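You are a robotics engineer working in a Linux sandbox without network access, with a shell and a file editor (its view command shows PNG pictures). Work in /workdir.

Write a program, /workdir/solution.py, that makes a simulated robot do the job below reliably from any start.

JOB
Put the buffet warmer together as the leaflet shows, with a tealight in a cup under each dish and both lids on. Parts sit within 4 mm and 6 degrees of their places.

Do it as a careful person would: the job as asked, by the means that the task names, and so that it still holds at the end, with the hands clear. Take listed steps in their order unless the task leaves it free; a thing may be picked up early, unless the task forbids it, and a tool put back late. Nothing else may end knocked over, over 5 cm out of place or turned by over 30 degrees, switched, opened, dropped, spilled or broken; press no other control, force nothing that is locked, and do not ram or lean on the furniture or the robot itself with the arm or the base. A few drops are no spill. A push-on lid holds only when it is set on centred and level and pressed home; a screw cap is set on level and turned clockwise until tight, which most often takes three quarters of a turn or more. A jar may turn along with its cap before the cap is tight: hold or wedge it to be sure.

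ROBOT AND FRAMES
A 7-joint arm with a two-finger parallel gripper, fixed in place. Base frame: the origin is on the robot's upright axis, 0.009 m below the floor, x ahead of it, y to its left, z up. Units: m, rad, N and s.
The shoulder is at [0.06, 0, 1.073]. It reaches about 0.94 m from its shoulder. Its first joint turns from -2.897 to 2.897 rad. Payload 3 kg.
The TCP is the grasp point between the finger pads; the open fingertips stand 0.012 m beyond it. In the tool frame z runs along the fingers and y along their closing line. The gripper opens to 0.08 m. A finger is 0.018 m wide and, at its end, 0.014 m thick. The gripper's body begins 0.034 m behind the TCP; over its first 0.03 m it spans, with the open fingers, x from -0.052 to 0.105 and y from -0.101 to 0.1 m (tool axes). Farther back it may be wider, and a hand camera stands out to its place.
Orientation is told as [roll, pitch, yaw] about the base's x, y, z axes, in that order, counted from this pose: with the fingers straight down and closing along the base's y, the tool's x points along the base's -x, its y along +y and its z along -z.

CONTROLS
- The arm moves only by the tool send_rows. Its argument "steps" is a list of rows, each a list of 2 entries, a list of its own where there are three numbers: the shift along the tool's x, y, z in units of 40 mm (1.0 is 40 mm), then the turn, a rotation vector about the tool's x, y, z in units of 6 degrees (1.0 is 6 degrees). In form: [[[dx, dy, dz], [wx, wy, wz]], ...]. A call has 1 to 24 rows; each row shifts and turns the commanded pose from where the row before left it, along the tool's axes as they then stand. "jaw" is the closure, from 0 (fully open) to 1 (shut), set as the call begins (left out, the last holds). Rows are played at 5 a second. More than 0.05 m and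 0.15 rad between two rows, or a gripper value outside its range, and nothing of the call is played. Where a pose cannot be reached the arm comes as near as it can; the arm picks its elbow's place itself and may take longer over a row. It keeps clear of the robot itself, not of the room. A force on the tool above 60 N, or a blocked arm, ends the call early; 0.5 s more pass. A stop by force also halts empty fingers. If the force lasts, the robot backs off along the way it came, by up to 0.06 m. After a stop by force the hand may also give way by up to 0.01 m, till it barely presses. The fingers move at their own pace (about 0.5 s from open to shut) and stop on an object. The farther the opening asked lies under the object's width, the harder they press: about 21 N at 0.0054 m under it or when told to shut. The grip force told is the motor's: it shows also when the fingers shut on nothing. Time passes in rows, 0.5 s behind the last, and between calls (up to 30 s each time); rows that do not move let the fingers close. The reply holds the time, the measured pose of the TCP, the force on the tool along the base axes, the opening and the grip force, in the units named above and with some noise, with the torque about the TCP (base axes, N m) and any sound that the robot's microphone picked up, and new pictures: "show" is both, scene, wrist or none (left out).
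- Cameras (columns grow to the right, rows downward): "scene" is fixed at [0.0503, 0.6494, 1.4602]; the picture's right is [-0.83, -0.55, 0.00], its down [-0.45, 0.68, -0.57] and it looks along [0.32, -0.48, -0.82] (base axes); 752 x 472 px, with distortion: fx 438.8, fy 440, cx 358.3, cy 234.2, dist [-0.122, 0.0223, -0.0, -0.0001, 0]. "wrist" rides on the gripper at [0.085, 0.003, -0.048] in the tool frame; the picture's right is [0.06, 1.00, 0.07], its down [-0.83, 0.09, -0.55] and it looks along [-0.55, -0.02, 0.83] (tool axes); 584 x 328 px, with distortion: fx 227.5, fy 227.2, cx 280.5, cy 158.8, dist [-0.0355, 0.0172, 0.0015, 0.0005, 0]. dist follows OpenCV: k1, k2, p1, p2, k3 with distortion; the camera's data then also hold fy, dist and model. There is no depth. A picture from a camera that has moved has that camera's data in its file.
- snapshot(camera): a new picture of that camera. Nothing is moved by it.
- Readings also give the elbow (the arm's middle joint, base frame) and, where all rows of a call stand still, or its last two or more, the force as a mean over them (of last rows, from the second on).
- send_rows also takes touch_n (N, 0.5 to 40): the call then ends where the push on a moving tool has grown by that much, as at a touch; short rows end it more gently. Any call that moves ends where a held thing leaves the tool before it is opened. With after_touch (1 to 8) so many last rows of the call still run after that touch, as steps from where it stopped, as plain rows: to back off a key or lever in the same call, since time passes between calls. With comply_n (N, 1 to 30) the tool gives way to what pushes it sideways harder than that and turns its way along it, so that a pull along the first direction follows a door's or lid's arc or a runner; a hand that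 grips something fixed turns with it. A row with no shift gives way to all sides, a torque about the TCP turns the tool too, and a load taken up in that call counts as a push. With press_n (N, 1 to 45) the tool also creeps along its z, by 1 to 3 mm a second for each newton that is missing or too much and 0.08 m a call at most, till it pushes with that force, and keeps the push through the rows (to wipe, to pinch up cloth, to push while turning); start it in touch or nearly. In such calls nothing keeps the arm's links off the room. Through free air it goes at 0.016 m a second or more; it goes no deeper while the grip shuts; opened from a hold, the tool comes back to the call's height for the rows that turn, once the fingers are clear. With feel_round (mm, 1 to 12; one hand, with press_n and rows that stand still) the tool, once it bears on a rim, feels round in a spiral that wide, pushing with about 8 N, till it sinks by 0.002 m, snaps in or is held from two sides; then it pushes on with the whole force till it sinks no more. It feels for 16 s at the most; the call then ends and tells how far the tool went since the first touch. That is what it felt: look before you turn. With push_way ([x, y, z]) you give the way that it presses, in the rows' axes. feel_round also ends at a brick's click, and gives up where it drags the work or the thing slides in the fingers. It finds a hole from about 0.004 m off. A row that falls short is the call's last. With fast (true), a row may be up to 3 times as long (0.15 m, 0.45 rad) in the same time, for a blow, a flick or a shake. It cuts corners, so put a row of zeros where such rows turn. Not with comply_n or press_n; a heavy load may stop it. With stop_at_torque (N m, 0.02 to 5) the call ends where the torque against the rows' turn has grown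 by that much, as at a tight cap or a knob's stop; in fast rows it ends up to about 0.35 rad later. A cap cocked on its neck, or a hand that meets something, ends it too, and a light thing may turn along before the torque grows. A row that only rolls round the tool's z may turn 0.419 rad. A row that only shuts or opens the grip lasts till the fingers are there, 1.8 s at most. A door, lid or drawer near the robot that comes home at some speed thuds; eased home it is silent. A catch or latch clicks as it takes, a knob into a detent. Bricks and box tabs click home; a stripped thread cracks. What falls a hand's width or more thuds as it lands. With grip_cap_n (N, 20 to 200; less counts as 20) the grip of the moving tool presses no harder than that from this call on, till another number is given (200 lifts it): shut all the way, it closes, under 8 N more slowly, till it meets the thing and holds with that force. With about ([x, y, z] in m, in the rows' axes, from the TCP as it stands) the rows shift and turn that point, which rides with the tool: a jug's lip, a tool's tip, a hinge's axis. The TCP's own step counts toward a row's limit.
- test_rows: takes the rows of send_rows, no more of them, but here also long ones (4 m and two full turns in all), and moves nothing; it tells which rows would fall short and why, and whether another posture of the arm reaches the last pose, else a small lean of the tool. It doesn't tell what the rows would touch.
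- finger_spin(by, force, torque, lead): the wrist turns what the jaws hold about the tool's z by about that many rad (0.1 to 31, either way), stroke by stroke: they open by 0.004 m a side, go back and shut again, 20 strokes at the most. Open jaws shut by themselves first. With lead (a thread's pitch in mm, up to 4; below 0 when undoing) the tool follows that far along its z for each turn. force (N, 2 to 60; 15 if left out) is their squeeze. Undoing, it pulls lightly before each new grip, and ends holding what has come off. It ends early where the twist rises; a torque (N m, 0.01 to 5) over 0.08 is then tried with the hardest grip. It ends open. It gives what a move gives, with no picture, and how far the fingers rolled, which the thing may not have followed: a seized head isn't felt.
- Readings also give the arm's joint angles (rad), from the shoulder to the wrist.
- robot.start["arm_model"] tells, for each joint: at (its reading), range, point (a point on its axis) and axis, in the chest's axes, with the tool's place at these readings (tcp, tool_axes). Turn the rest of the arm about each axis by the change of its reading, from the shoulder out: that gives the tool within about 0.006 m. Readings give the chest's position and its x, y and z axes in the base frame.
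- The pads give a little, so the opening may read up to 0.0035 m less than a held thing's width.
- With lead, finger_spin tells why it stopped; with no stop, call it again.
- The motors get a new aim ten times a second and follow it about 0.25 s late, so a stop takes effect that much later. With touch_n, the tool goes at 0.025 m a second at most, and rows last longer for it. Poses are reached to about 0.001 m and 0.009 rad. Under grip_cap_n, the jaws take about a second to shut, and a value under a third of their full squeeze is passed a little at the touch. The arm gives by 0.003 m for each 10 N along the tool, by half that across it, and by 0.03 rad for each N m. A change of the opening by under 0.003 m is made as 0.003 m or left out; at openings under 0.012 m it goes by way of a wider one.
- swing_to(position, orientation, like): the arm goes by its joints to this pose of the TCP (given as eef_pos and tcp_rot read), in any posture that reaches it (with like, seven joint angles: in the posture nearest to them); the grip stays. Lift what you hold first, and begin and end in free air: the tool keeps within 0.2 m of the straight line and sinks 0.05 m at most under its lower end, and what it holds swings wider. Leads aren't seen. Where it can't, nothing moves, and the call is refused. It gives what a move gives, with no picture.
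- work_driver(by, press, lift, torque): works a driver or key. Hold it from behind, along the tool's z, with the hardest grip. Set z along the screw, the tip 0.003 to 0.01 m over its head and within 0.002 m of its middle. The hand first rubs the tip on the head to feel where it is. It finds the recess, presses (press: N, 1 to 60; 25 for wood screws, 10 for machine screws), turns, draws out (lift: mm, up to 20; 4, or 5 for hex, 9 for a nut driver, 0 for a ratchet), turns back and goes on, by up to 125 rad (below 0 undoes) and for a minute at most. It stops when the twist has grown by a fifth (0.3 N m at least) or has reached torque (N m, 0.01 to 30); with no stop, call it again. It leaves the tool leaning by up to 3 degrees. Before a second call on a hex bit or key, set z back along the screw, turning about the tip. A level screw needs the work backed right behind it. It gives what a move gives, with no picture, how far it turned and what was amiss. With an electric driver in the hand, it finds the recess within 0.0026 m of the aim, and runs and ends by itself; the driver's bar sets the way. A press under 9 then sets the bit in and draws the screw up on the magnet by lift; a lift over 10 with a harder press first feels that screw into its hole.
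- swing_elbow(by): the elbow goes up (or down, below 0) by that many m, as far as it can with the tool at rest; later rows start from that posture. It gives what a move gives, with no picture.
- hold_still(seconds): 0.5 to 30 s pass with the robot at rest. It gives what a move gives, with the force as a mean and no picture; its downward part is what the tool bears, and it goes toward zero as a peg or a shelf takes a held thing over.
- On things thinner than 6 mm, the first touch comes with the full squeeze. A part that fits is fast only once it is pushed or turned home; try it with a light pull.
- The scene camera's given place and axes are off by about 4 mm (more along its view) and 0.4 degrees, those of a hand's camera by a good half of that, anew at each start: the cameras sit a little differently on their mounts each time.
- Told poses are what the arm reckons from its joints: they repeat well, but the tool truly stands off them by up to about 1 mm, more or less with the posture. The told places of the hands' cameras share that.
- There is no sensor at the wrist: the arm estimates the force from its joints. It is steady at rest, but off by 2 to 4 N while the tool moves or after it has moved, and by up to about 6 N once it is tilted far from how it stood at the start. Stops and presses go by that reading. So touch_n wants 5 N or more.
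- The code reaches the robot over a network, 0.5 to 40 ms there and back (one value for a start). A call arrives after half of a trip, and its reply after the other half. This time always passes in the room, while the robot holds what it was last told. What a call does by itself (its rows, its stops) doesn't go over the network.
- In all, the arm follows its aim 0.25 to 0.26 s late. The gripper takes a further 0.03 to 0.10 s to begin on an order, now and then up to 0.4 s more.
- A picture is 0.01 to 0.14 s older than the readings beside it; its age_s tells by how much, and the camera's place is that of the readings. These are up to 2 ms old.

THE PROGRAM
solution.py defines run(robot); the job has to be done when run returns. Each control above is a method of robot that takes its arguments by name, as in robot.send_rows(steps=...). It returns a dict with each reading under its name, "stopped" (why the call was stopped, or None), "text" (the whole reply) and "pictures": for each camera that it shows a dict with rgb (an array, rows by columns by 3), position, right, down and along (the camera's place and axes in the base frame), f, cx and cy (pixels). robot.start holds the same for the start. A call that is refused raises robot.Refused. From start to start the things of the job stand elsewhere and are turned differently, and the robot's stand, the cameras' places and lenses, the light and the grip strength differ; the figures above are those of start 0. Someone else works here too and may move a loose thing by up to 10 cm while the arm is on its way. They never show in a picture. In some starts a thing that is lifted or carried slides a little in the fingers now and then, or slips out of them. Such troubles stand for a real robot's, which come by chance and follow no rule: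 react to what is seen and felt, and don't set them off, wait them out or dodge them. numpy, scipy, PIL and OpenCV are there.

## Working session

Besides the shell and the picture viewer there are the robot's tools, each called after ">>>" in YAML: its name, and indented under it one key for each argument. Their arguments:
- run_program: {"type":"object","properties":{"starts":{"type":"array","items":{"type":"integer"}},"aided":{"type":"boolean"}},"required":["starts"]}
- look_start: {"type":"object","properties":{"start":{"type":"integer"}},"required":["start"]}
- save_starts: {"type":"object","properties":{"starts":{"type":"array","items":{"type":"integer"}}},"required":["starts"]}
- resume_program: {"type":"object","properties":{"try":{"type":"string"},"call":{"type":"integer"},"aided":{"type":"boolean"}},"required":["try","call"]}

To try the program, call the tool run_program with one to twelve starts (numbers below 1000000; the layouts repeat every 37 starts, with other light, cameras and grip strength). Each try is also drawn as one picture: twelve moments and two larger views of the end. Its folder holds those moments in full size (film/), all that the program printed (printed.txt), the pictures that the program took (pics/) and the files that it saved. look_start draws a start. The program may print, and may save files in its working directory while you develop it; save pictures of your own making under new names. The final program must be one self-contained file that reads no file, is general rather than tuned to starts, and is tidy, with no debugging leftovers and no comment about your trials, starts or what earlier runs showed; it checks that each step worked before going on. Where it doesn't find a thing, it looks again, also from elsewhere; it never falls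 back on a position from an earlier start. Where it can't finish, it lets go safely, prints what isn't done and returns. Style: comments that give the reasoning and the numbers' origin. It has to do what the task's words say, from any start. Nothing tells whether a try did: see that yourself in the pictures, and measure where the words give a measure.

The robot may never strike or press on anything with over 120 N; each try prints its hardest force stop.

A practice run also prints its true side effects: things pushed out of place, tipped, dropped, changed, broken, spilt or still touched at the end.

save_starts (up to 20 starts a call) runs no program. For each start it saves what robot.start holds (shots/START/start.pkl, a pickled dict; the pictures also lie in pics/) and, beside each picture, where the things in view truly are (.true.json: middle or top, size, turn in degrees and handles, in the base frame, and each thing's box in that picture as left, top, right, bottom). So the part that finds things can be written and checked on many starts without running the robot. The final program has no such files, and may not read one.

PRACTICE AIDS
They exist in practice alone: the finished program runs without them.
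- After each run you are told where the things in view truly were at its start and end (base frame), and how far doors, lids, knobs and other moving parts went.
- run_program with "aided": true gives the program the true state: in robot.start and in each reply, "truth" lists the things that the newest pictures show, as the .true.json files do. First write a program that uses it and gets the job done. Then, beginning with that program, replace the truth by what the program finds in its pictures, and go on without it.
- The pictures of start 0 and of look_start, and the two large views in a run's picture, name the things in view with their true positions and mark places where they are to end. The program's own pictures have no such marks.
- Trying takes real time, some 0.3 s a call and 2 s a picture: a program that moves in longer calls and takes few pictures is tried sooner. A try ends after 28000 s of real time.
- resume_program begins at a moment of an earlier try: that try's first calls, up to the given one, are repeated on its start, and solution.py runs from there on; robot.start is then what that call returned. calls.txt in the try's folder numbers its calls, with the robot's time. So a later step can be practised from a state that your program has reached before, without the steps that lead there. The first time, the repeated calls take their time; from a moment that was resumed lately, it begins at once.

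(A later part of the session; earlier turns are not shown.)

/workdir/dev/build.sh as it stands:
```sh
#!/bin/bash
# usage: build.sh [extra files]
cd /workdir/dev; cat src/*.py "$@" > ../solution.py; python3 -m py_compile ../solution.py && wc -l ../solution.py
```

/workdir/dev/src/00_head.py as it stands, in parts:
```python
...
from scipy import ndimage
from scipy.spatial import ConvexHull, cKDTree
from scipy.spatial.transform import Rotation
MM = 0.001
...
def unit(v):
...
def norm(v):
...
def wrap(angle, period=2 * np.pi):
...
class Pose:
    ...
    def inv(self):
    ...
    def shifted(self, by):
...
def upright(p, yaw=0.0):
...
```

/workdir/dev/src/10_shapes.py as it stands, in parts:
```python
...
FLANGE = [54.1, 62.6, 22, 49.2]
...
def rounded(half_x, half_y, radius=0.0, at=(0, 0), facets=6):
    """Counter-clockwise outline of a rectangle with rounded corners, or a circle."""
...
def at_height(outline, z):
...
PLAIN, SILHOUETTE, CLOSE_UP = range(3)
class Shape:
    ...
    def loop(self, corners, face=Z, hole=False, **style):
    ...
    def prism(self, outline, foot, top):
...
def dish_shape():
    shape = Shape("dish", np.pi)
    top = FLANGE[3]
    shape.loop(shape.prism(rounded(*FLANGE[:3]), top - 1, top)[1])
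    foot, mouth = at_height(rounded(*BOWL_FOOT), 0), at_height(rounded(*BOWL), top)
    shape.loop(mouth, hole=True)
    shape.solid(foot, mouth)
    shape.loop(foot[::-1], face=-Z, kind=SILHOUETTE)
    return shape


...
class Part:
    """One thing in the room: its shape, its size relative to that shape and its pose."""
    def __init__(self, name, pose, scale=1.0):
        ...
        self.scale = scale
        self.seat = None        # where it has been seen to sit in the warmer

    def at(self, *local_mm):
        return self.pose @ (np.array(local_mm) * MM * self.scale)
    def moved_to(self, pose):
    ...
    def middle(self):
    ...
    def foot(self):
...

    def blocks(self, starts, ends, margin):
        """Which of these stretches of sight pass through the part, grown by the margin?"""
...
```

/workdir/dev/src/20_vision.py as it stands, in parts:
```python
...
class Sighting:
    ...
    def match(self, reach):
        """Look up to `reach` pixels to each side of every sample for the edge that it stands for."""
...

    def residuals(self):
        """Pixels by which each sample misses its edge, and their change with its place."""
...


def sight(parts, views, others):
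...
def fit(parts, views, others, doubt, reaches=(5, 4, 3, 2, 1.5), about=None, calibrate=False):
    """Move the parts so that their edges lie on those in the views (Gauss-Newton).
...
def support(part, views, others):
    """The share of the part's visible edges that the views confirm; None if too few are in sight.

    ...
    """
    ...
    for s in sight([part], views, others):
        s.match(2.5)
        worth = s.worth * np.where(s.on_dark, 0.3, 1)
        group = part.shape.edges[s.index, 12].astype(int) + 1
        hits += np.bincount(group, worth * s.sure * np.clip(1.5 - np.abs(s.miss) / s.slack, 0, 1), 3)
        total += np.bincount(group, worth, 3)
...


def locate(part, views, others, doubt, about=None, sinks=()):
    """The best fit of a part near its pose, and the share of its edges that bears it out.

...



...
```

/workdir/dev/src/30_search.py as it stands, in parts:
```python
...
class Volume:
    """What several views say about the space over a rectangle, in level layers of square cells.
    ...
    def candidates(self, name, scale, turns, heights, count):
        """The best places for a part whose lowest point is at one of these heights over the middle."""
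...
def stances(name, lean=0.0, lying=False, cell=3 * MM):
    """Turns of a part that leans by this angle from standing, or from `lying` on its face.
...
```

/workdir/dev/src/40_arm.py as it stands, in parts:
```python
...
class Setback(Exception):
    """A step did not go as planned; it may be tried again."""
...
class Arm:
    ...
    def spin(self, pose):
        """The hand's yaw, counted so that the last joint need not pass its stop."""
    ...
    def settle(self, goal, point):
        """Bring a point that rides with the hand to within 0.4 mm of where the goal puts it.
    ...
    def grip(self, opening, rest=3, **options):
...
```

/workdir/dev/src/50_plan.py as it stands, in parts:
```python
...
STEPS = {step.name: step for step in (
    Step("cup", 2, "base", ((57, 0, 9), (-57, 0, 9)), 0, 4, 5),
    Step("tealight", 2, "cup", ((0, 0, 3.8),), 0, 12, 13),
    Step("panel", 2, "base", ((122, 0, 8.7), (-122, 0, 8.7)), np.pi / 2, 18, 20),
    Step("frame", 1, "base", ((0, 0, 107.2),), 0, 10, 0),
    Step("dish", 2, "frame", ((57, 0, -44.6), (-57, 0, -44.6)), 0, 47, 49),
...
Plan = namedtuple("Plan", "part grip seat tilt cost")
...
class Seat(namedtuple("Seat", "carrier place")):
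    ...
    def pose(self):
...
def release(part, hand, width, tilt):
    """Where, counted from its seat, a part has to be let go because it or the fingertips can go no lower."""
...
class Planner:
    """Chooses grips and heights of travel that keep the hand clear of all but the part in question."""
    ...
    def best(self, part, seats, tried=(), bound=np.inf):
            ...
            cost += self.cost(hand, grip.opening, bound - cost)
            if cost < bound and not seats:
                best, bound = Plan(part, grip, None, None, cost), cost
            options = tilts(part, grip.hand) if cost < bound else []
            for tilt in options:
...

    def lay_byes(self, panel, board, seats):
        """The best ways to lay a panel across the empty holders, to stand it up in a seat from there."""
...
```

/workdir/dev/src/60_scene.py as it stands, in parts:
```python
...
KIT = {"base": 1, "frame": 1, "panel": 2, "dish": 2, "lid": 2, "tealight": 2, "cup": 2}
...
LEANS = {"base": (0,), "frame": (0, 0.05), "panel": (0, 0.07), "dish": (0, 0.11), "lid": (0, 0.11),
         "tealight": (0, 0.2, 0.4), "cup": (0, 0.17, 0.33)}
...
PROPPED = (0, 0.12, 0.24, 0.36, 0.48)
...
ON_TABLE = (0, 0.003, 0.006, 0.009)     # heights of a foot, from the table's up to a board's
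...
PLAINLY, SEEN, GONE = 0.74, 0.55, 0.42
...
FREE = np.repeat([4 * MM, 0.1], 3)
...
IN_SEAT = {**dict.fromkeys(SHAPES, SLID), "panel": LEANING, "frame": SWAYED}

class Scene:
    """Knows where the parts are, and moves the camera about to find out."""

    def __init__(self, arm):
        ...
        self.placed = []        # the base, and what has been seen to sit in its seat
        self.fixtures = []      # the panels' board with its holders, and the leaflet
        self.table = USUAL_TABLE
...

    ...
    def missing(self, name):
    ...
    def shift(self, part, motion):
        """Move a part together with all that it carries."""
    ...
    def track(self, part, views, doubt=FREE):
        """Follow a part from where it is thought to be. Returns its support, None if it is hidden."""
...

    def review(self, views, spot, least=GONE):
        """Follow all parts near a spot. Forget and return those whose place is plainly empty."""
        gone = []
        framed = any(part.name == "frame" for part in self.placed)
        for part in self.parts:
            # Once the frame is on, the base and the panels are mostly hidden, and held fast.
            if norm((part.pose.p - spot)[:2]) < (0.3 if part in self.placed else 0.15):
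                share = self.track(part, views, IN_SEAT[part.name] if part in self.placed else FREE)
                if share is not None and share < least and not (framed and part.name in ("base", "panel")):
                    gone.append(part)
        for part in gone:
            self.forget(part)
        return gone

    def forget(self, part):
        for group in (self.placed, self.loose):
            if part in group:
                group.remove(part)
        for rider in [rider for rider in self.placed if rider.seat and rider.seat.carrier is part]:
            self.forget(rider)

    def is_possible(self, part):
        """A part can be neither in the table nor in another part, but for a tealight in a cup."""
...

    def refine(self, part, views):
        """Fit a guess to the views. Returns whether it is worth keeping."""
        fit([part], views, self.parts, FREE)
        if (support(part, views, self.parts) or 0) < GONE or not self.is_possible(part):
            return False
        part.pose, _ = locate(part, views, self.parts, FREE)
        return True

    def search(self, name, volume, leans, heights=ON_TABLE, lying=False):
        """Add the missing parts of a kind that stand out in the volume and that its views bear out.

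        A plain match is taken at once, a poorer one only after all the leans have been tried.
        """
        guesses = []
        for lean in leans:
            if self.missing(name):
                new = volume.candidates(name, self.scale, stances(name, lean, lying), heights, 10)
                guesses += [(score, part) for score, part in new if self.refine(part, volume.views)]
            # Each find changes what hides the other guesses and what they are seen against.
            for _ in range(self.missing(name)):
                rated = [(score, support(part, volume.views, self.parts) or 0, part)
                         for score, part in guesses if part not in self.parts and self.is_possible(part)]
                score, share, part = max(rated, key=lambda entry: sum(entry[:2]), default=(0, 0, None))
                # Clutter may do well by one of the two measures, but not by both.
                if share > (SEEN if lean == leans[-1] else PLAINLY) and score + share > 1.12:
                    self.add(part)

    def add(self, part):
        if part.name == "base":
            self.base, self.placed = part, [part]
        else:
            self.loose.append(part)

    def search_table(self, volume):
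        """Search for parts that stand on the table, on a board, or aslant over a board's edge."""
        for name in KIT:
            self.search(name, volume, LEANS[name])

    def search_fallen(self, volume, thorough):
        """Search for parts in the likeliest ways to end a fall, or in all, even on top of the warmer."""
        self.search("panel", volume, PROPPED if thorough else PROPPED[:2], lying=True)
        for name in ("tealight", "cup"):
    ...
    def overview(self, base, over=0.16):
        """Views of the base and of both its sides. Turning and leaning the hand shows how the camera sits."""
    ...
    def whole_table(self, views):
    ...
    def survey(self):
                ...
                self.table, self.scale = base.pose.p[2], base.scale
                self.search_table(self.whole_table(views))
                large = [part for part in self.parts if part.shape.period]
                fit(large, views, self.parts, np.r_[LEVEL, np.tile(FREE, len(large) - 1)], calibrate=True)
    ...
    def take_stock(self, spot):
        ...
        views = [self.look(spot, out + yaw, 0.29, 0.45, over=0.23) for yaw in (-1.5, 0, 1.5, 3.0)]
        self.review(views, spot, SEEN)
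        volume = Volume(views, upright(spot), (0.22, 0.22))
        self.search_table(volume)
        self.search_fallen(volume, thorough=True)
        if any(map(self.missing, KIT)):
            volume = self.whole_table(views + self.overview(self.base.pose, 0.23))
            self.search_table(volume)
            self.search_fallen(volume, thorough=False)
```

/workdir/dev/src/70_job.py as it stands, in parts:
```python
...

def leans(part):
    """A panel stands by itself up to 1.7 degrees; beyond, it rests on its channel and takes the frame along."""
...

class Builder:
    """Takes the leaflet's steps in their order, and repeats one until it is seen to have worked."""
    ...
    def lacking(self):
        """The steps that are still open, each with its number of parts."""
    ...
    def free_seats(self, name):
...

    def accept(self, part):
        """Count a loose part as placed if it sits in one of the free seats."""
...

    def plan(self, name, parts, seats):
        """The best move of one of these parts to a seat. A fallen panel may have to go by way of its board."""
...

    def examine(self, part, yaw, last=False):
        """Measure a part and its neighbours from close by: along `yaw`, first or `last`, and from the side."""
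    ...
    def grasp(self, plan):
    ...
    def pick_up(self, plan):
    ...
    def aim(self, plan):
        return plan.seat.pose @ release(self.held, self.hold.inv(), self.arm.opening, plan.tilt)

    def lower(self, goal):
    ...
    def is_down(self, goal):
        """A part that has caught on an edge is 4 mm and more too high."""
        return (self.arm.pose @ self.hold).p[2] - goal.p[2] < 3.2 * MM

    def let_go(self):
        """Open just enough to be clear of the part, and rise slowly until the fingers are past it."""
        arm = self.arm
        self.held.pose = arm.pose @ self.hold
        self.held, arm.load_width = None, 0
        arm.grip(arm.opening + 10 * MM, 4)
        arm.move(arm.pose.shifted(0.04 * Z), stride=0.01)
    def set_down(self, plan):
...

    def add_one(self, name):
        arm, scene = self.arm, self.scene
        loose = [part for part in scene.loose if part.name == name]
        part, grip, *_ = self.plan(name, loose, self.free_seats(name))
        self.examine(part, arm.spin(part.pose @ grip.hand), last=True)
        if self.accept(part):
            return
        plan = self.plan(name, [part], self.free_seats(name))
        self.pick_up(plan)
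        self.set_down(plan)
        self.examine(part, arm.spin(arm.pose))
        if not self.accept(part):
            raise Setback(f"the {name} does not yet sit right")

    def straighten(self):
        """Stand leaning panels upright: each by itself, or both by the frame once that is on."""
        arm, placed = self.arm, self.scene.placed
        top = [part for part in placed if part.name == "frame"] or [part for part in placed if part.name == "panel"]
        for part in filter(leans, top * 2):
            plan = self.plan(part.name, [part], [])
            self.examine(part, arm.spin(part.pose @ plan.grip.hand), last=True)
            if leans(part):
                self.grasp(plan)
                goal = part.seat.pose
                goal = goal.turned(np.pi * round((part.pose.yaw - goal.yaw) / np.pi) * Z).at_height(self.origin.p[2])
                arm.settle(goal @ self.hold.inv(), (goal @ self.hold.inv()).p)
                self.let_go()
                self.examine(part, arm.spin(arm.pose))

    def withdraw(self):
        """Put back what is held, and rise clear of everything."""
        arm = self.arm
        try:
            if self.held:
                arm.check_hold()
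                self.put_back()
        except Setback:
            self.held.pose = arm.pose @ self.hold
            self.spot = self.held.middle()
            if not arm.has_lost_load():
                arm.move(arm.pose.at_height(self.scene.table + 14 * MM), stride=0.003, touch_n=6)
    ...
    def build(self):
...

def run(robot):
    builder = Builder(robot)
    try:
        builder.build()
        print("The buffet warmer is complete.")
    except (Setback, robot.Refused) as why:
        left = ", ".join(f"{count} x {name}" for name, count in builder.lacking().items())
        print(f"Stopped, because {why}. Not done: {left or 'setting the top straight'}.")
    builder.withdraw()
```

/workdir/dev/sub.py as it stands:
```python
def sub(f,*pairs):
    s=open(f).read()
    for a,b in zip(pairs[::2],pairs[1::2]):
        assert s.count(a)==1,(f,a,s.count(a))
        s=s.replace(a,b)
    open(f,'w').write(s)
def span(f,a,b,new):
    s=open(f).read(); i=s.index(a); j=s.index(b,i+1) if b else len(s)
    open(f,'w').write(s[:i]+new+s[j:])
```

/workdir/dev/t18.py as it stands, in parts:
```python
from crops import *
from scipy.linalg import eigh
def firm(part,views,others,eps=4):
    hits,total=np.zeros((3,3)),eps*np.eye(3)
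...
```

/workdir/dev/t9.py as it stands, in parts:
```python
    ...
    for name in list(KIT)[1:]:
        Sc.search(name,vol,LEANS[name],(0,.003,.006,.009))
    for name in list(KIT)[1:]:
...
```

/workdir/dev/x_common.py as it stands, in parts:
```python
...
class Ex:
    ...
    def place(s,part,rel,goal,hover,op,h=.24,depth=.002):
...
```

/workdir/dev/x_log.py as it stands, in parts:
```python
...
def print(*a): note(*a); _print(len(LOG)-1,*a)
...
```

View /workdir/view/ev.png

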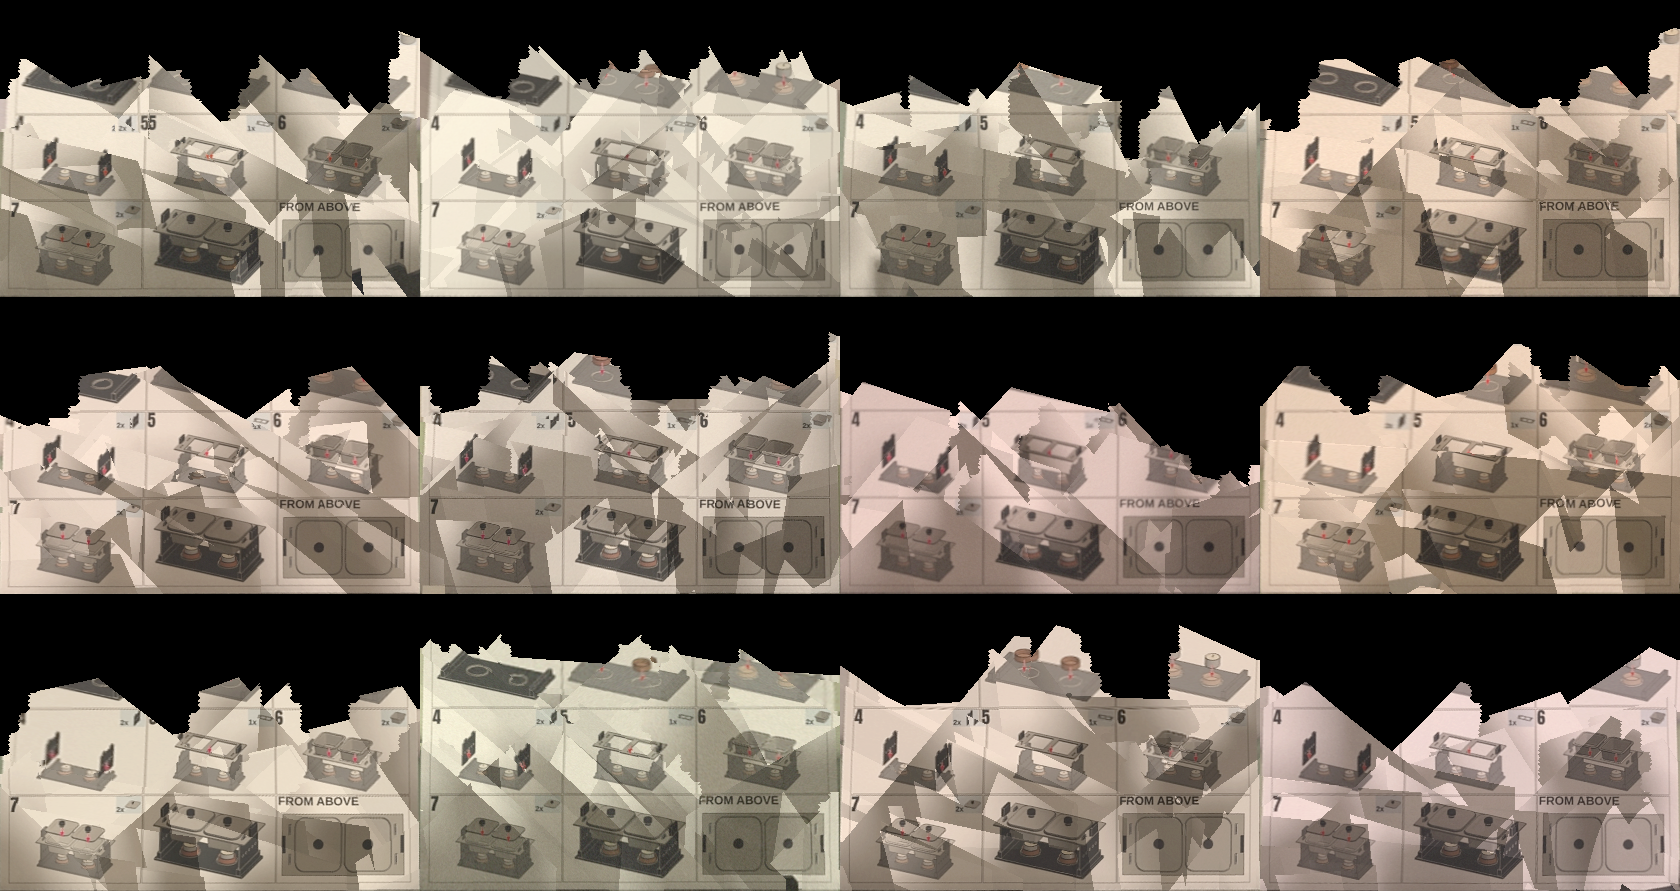

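```bash
cd /workdir/dev; python3 - <<'E'
from sub import *
sub('src/10_shapes.py','''    shape.loop(shape.prism(rounded(*FLANGE[:3]), top - 1, top)[1])
''','''    under, rim = shape.prism(rounded(*FLANGE[:3]), top - 2.3, top)
    shape.loop(rim)
    shape.loop(under[::-1], face=-Z, kind=SILHOUETTE)
''','''    def blocks(self''','''    def lies_under(self, others):
        """The share of the part that has one of the others over it."""
        skin = self.skin()
        return np.any([other.blocks(skin, skin + Z, 0) for other in others], 0).mean()

    def blocks(self''')
sub('src/00_head.py','from scipy.spatial import','from scipy.linalg import eigh\nfrom scipy.spatial import')
sub('src/20_vision.py','''    def residuals(self):''','''    def votes(self):
        """How much each sample counts, and how much of that the picture confirms."""
        self.match(2.5)
        worth = self.worth * np.where(self.on_dark, 0.3, 1)
        return worth, worth * self.sure * np.clip(1.5 - np.abs(self.miss) / self.slack, 0, 1)

    def residuals(self):''','''        s.match(2.5)
        worth = s.worth * np.where(s.on_dark, 0.3, 1)
''','''        worth, confirmed = s.votes()
''','worth * s.sure * np.clip(1.5 - np.abs(s.miss) / s.slack, 0, 1), 3)','confirmed, 3)','''def locate(''','''def weakest_support(part, views, others):
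    """The support along the direction in space that has least of it.

    Straight edges in the room can bear out the long sides of an outline, but not its ends;
    and a chance match in a single view bears out no depth.
    """
    hits, total = np.zeros((3, 3)), 4 * np.eye(3)
    for s in sight([part], views, others):
        worth, confirmed = s.votes()
        ways = unit(s.residuals()[2])
        hits += ways.T * confirmed @ ways
        total += ways.T * worth @ ways
    return eigh(hits, total)[0][0]


def locate(''')
f='src/60_scene.py'
span(f,'    def review','    def forget','''    def review(self, views, spot, least=GONE):
        """Follow all parts near a spot. Forget and return those whose place is plainly empty."""
        gone = []
        lids = [part for part in self.parts if part.name == "lid"]
        framed = any(part.name == "frame" for part in self.placed)
        for part in self.parts:
            placed = part in self.placed
            # A lid leaves only 2 mm of a dish's rim in sight, and its own edge would pass for that.
            hidden = part.name == "dish" and part.lies_under(lids) > 0.3
            if norm((part.pose.p - spot)[:2]) < (0.3 if placed else 0.15) and not hidden:
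                share = self.track(part, views, IN_SEAT[part.name] if placed else FREE)
                # What is under the frame is dimly seen, but cannot get away.
                caged = framed and placed and part.foot() < self.table + 0.03
                if share is not None and share < least and not caged:
                    gone.append(part)
        for part in gone:
            self.forget(part)
        return gone

''')
span(f,'    def refine','    def add(','''    def refine(self, part, views):
        """Fit a guess to the views. Returns whether it is worth keeping."""
        fit([part], views, self.parts, FREE)
        if (support(part, views, self.parts) or 0) < GONE or not self.is_possible(part):
            return False
        part.pose, _ = locate(part, views, self.parts, FREE)
        # A part can lie in so many ways that one would always fit some corner or the edge of a lid.
        return part.pose.tilt < 0.45 or (weakest_support(part, views, self.parts) > 0.48
                                         and part.lies_under(self.parts) < 0.3)

    def search(self, name, volume, leans, heights=ON_TABLE, lying=False):
        """Guess where the missing parts of a kind are, and take a plain match at once."""
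        for lean in leans:
            if self.missing(name):
                new = volume.candidates(name, self.scale, stances(name, lean, lying), heights, 10)
                new = [Guess(part, score, volume.views) for score, part in new if self.refine(part, volume.views)]
                self.guesses += new
                if self.adopt(new, PLAINLY):
                    self.adopt_rest(name, PLAINLY)

    def adopt(self, guesses, least):
        """Take the best of these guesses, if its support exceeds the least. Returns whether it did."""
        rated = [(support(part, views, self.parts) or 0, score, part) for part, score, views in guesses
                 if part not in self.parts and self.is_possible(part)]
        share, score, part = max(rated, key=lambda entry: sum(entry[:2]), default=(0, 0, None))
        # Clutter may do well by one of the two measures, but not by both.
        if share <= least or score + share < 1.12:
            return False
        part.doubtful = share <= PLAINLY
        self.add(part)
        return True

    def adopt_rest(self, name, least=SEEN):
        """Each find changes what hides the other guesses and what they are seen against."""
        for _ in range(self.missing(name)):
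            self.adopt([guess for guess in self.guesses if guess.part.name == name], least)

''')
sub(f,'''                self.search_table(self.whole_table(views))
''','''                volume = self.whole_table(views)
                for name in KIT:
                    self.search(name, volume, LEANS[name])
                    self.adopt_rest(name)
''','''        self.fixtures = []      #''','''        self.guesses = []       # what the latest search has turned up
        self.fixtures = []      #''','''

class Scene:''','''
Guess = namedtuple("Guess", "part score views")


class Scene:''')
span(f,'    def search_table','    def search_fallen','')
span(f,'    def search_fallen','        self.search("panel", volume, PROPPED if','''    def search_all(self, volume, thorough):
        """Search for parts as they come, then in the likeliest ways to end a fall, or in all."""
        for name in KIT:
            self.search(name, volume, LEANS[name])
''')
span(f,'        self.review(views, spot, SEEN)',None,'''        self.review(views, spot, SEEN)
        # What was never plainly seen may be clutter, and has to win against all other guesses again.
        self.loose, self.guesses = [part for part in self.loose if not part.doubtful], []
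        self.search_all(Volume(views, upright(spot), (0.22, 0.22)), thorough=True)
        if any(map(self.missing, KIT)):
            self.search_all(self.whole_table(views + self.overview(self.base.pose, 0.23)), thorough=False)
        for name in KIT:
            self.adopt_rest(name)

''')
sub('src/10_shapes.py','''        self.seat = None        # where it has been seen to sit in the warmer
''','''        self.seat = None        # where it has been seen to sit in the warmer
        self.doubtful = False   # it was taken only for want of a better match
''')
f='src/70_job.py'
span(f,'def leans','class Builder','')
span(f,'    def plan(','    def examine','''    def plan(self, name):
        """The best next move of a loose part. A fallen panel may have to go by way of its board."""
        scene, best, options = self.scene, None, []
        for part in [part for part in scene.loose if part.name == name]:
            strays = [other for other in scene.loose if other is not part]
            seats = [seat for seat in self.free_seats(name) if not part.moved_to(seat.pose).lies_under(strays)]
            options.append((part, Planner(scene, part), seats))
        for part, planner, seats in options:
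            best = planner.best(part, seats, self.tried, best.cost if best else np.inf) or best
        for (part, planner, seats), board in product(options, scene.fixtures):
            if not best and (part.name, board.name) == ("panel", "board"):
                best = planner.best(part, planner.lay_byes(part, board, seats), self.tried)
        return best

''')
sub(f,'''        return plan.seat.pose @ release(self.held, self.hold.inv(), self.arm.opening, plan.tilt)
''','''        """So that the parts' plays do not add up, 0.6 mm of each is spent toward the true place."""
        seat, off = plan.seat.pose, self.off_place(plan.seat.pose.p)
        seat = seat.shifted(-unit(off) * min(norm(off), 0.6 * MM))
        return seat @ release(self.held, self.hold.inv(), self.arm.opening, plan.tilt)
''','''    def accept(''','''    def off_place(self, point):
        """How far a point is beside the nearest of the places, as they are counted from the base."""
        return min(((point - self.scene.base.at(*place)) * (1, 1, 0)
                    for step in STEPS.values() for place in step.places), key=norm)

    def accept(''','''        """A part that has caught on an edge is 4 mm and more too high."""
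        return (self.arm.pose @ self.hold).p[2] - goal.p[2] < 3.2 * MM''','''        """A part that has caught on an edge is too high by its entry, which is 4 mm at least."""
        return (self.arm.pose @ self.hold).p[2] - goal.p[2] < max(3.2, STEPS[self.held.name].entry / 7) * MM''',
'''        self.held.pose = arm.pose @ self.hold
        self.held, arm.load_width = None, 0
        arm.grip(arm.opening''','''        self.scene.shift(self.held, arm.pose @ self.hold @ self.held.pose.inv())
        self.held, arm.load_width = None, 0
        arm.grip(arm.opening''')
span(f,'    def add_one','    def withdraw','''    def add_one(self, name):
        arm = self.arm
        loose = [part for part in self.scene.loose if part.name == name]
        if not loose:
            raise Setback(f"no {name} is in sight")
        # What has fallen onto the warmer may sit in a seat already, or block one.
        part, plan = min(loose, key=lambda part: norm(self.off_place(part.middle()))), self.plan(name)
        if plan and norm(self.off_place(part.middle())) > 0.01:
            part = plan.part
        self.examine(part, arm.spin(plan.part.pose @ plan.grip.hand if plan else arm.pose), last=True)
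        if self.accept(part):
            return
        plan = self.plan(name, part)
        if not plan:
            raise Setback(f"the {name} cannot be gripped where it is")
        self.pick_up(plan)
        self.set_down(plan)
        self.examine(part, arm.spin(arm.pose))
        if not self.accept(part):
            raise Setback(f"the {name} does not yet sit right")

    def is_crooked(self, part):
        """Has a placed part used up more than its share of the 4 mm allowed?"""
        if part.name == "panel":
            # It stands by itself up to 1.7 degrees. Once the frame is on, it goes with that.
            return part.pose.tilt > np.radians(1) and "frame" in self.lacking()
        # A dish stays within its play of the frame and of its lid.
        return norm(self.off_place(part.middle())) > {"frame": 1.7 * MM, "lid": 2.3 * MM}.get(part.name, np.inf)

    def straighten(self):
        """Slide crooked parts to their places without lifting them."""
        arm = self.arm
        for part in filter(self.is_crooked, self.scene.placed * 2):
            plan = Planner(self.scene, part).best(part, [part.seat], self.tried)
            if plan:
                self.examine(part, arm.spin(part.pose @ plan.grip.hand), last=True)
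            if plan and self.is_crooked(part):
                self.grasp(plan)
                seat = part.seat.pose
                goal = upright(seat.p - self.off_place(seat.p), part.pose.yaw + wrap(seat.yaw - part.pose.yaw, np.pi))
                hand = goal.at_height(self.origin.p[2]) @ self.hold.inv()
                arm.settle(hand, hand.p)
                self.let_go()
                self.examine(part, arm.spin(arm.pose))

''')
sub(f,'''    def plan(self, name):
        """The best next move of a loose part. A fallen panel may have to go by way of its board."""
        scene, best, options = self.scene, None, []
        for part in [part for part in scene.loose if part.name == name]:
            strays = [other for other in scene.loose if other is not part]
            seats = [seat for seat in self.free_seats(name) if''','''    def plan(self, parts):
        """The best move of one of these parts to a seat. A fallen panel may have to go by way of its board."""
        scene, best, options = self.scene, None, []
        for part in parts:
            strays = [other for other in scene.loose if other is not part]
            seats = [seat for seat in self.free_seats(part.name) if''','self.plan(name)','self.plan(loose)','self.plan(name, part)','self.plan([part])')
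sub('src/50_plan.py','''            if cost < bound and not seats:
                best, bound = Plan(part, grip, None, None, cost), cost
''','')
span(f,'def run(robot)',None,'''def run(robot):
    builder = Builder(robot)
    try:
        builder.build()
        print("The buffet warmer is complete.")
    except Setback as why:
        left = ", ".join(f"{count} x {name}" for name, count in builder.lacking().items())
        print(f"Stopped, because {why}. Not done: {left or 'setting the top straight'}.")
    try:
        builder.withdraw()
    except robot.Refused as why:
        print(f"The hand could not be taken clear: {why}")
''')
sub('t9.py',"Sc.search(name,vol,LEANS[name],(0,.003,.006,.009))","Sc.search(name,vol,LEANS[name],(0,.003,.006,.009)); Sc.adopt_rest(name)")
E
python3 t9.py 013_start40 013_start44 014_start4 014_start8 014_start19; python3 - <<'E'
from lib import *
d=Part('dish',upright((0,0,0))); 
for dx in (0,.002,.005,.02,.04,.06): print(d.lies_under([Part('lid',upright((dx,0,.0437)))]),end=' ')
print(d.lies_under([]))
E
./build.sh x_log.py
```

```text
40 f 88/0.6 | p 88/0.7 77/1.6 | d 74/0.5 86/0.5 | l 83/0.6 82/1.0 | t 86/0.3 84/1.0 | c 74/0.8 67/0.9 22s
44 f 93/0.9 | p 92/1.7 90/2.1 | d 82/1.6 77/1.9 | l 87/1.7 87/1.2 | t 90/1.8 85/1.8 | c 69/2.1 68/1.9 19s
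4 f 93/1.4 | p 87/1.1 84/1.1 | d 84/1.6 83/0.8 | l 86/2.2 90/1.6 | t 90/1.0 86/1.8 | c 81/1.2 76/1.2 17s
8 f 95/1.0 | p 87/1.2 89/1.1 | d 90/0.7 85/0.6 | l 87/0.3 89/0.5 | t 87/1.1 89/0.9 | c 89/0.8 84/0.9 14s
19 f 95/0.9 | p 79/0.4 72/2.6 | d 85/1.2 86/1.0 | l 93/0.8 89/1.0 | t 88/0.7 91/0.6 | c 77/0.7 87/0.4 26s
0.49382716049382713 0.6049382716049383 0.6419753086419753 0.4660493827160494 0.4166666666666667 0.36728395061728397 0.0
1893 ../solution.py
```

```bash
cd /workdir/dev; python3 - <<'E'
from sub import *
sub('src/60_scene.py','''                # What is under the frame is dimly''','''                part.doubtful &= (share or 0) <= PLAINLY
                # What is under the frame is dimly''')
E
./build.sh x_log.py; python3 -m pyflakes ../solution.py 2>&1 | head; grep -n "def off_place\|def adopt_rest\|def weakest_support\|def is_crooked\|leans(" ../solution.py; ls ../runs | tail -2
```

```text
1894 ../solution.py
python3.13: No module named pyflakes
606:def weakest_support(part, views, others):
1377:    def adopt_rest(self, name, least=SEEN):
1542:    def off_place(self, point):
1741:    def is_crooked(self, part):
018_start19
019_start19
```

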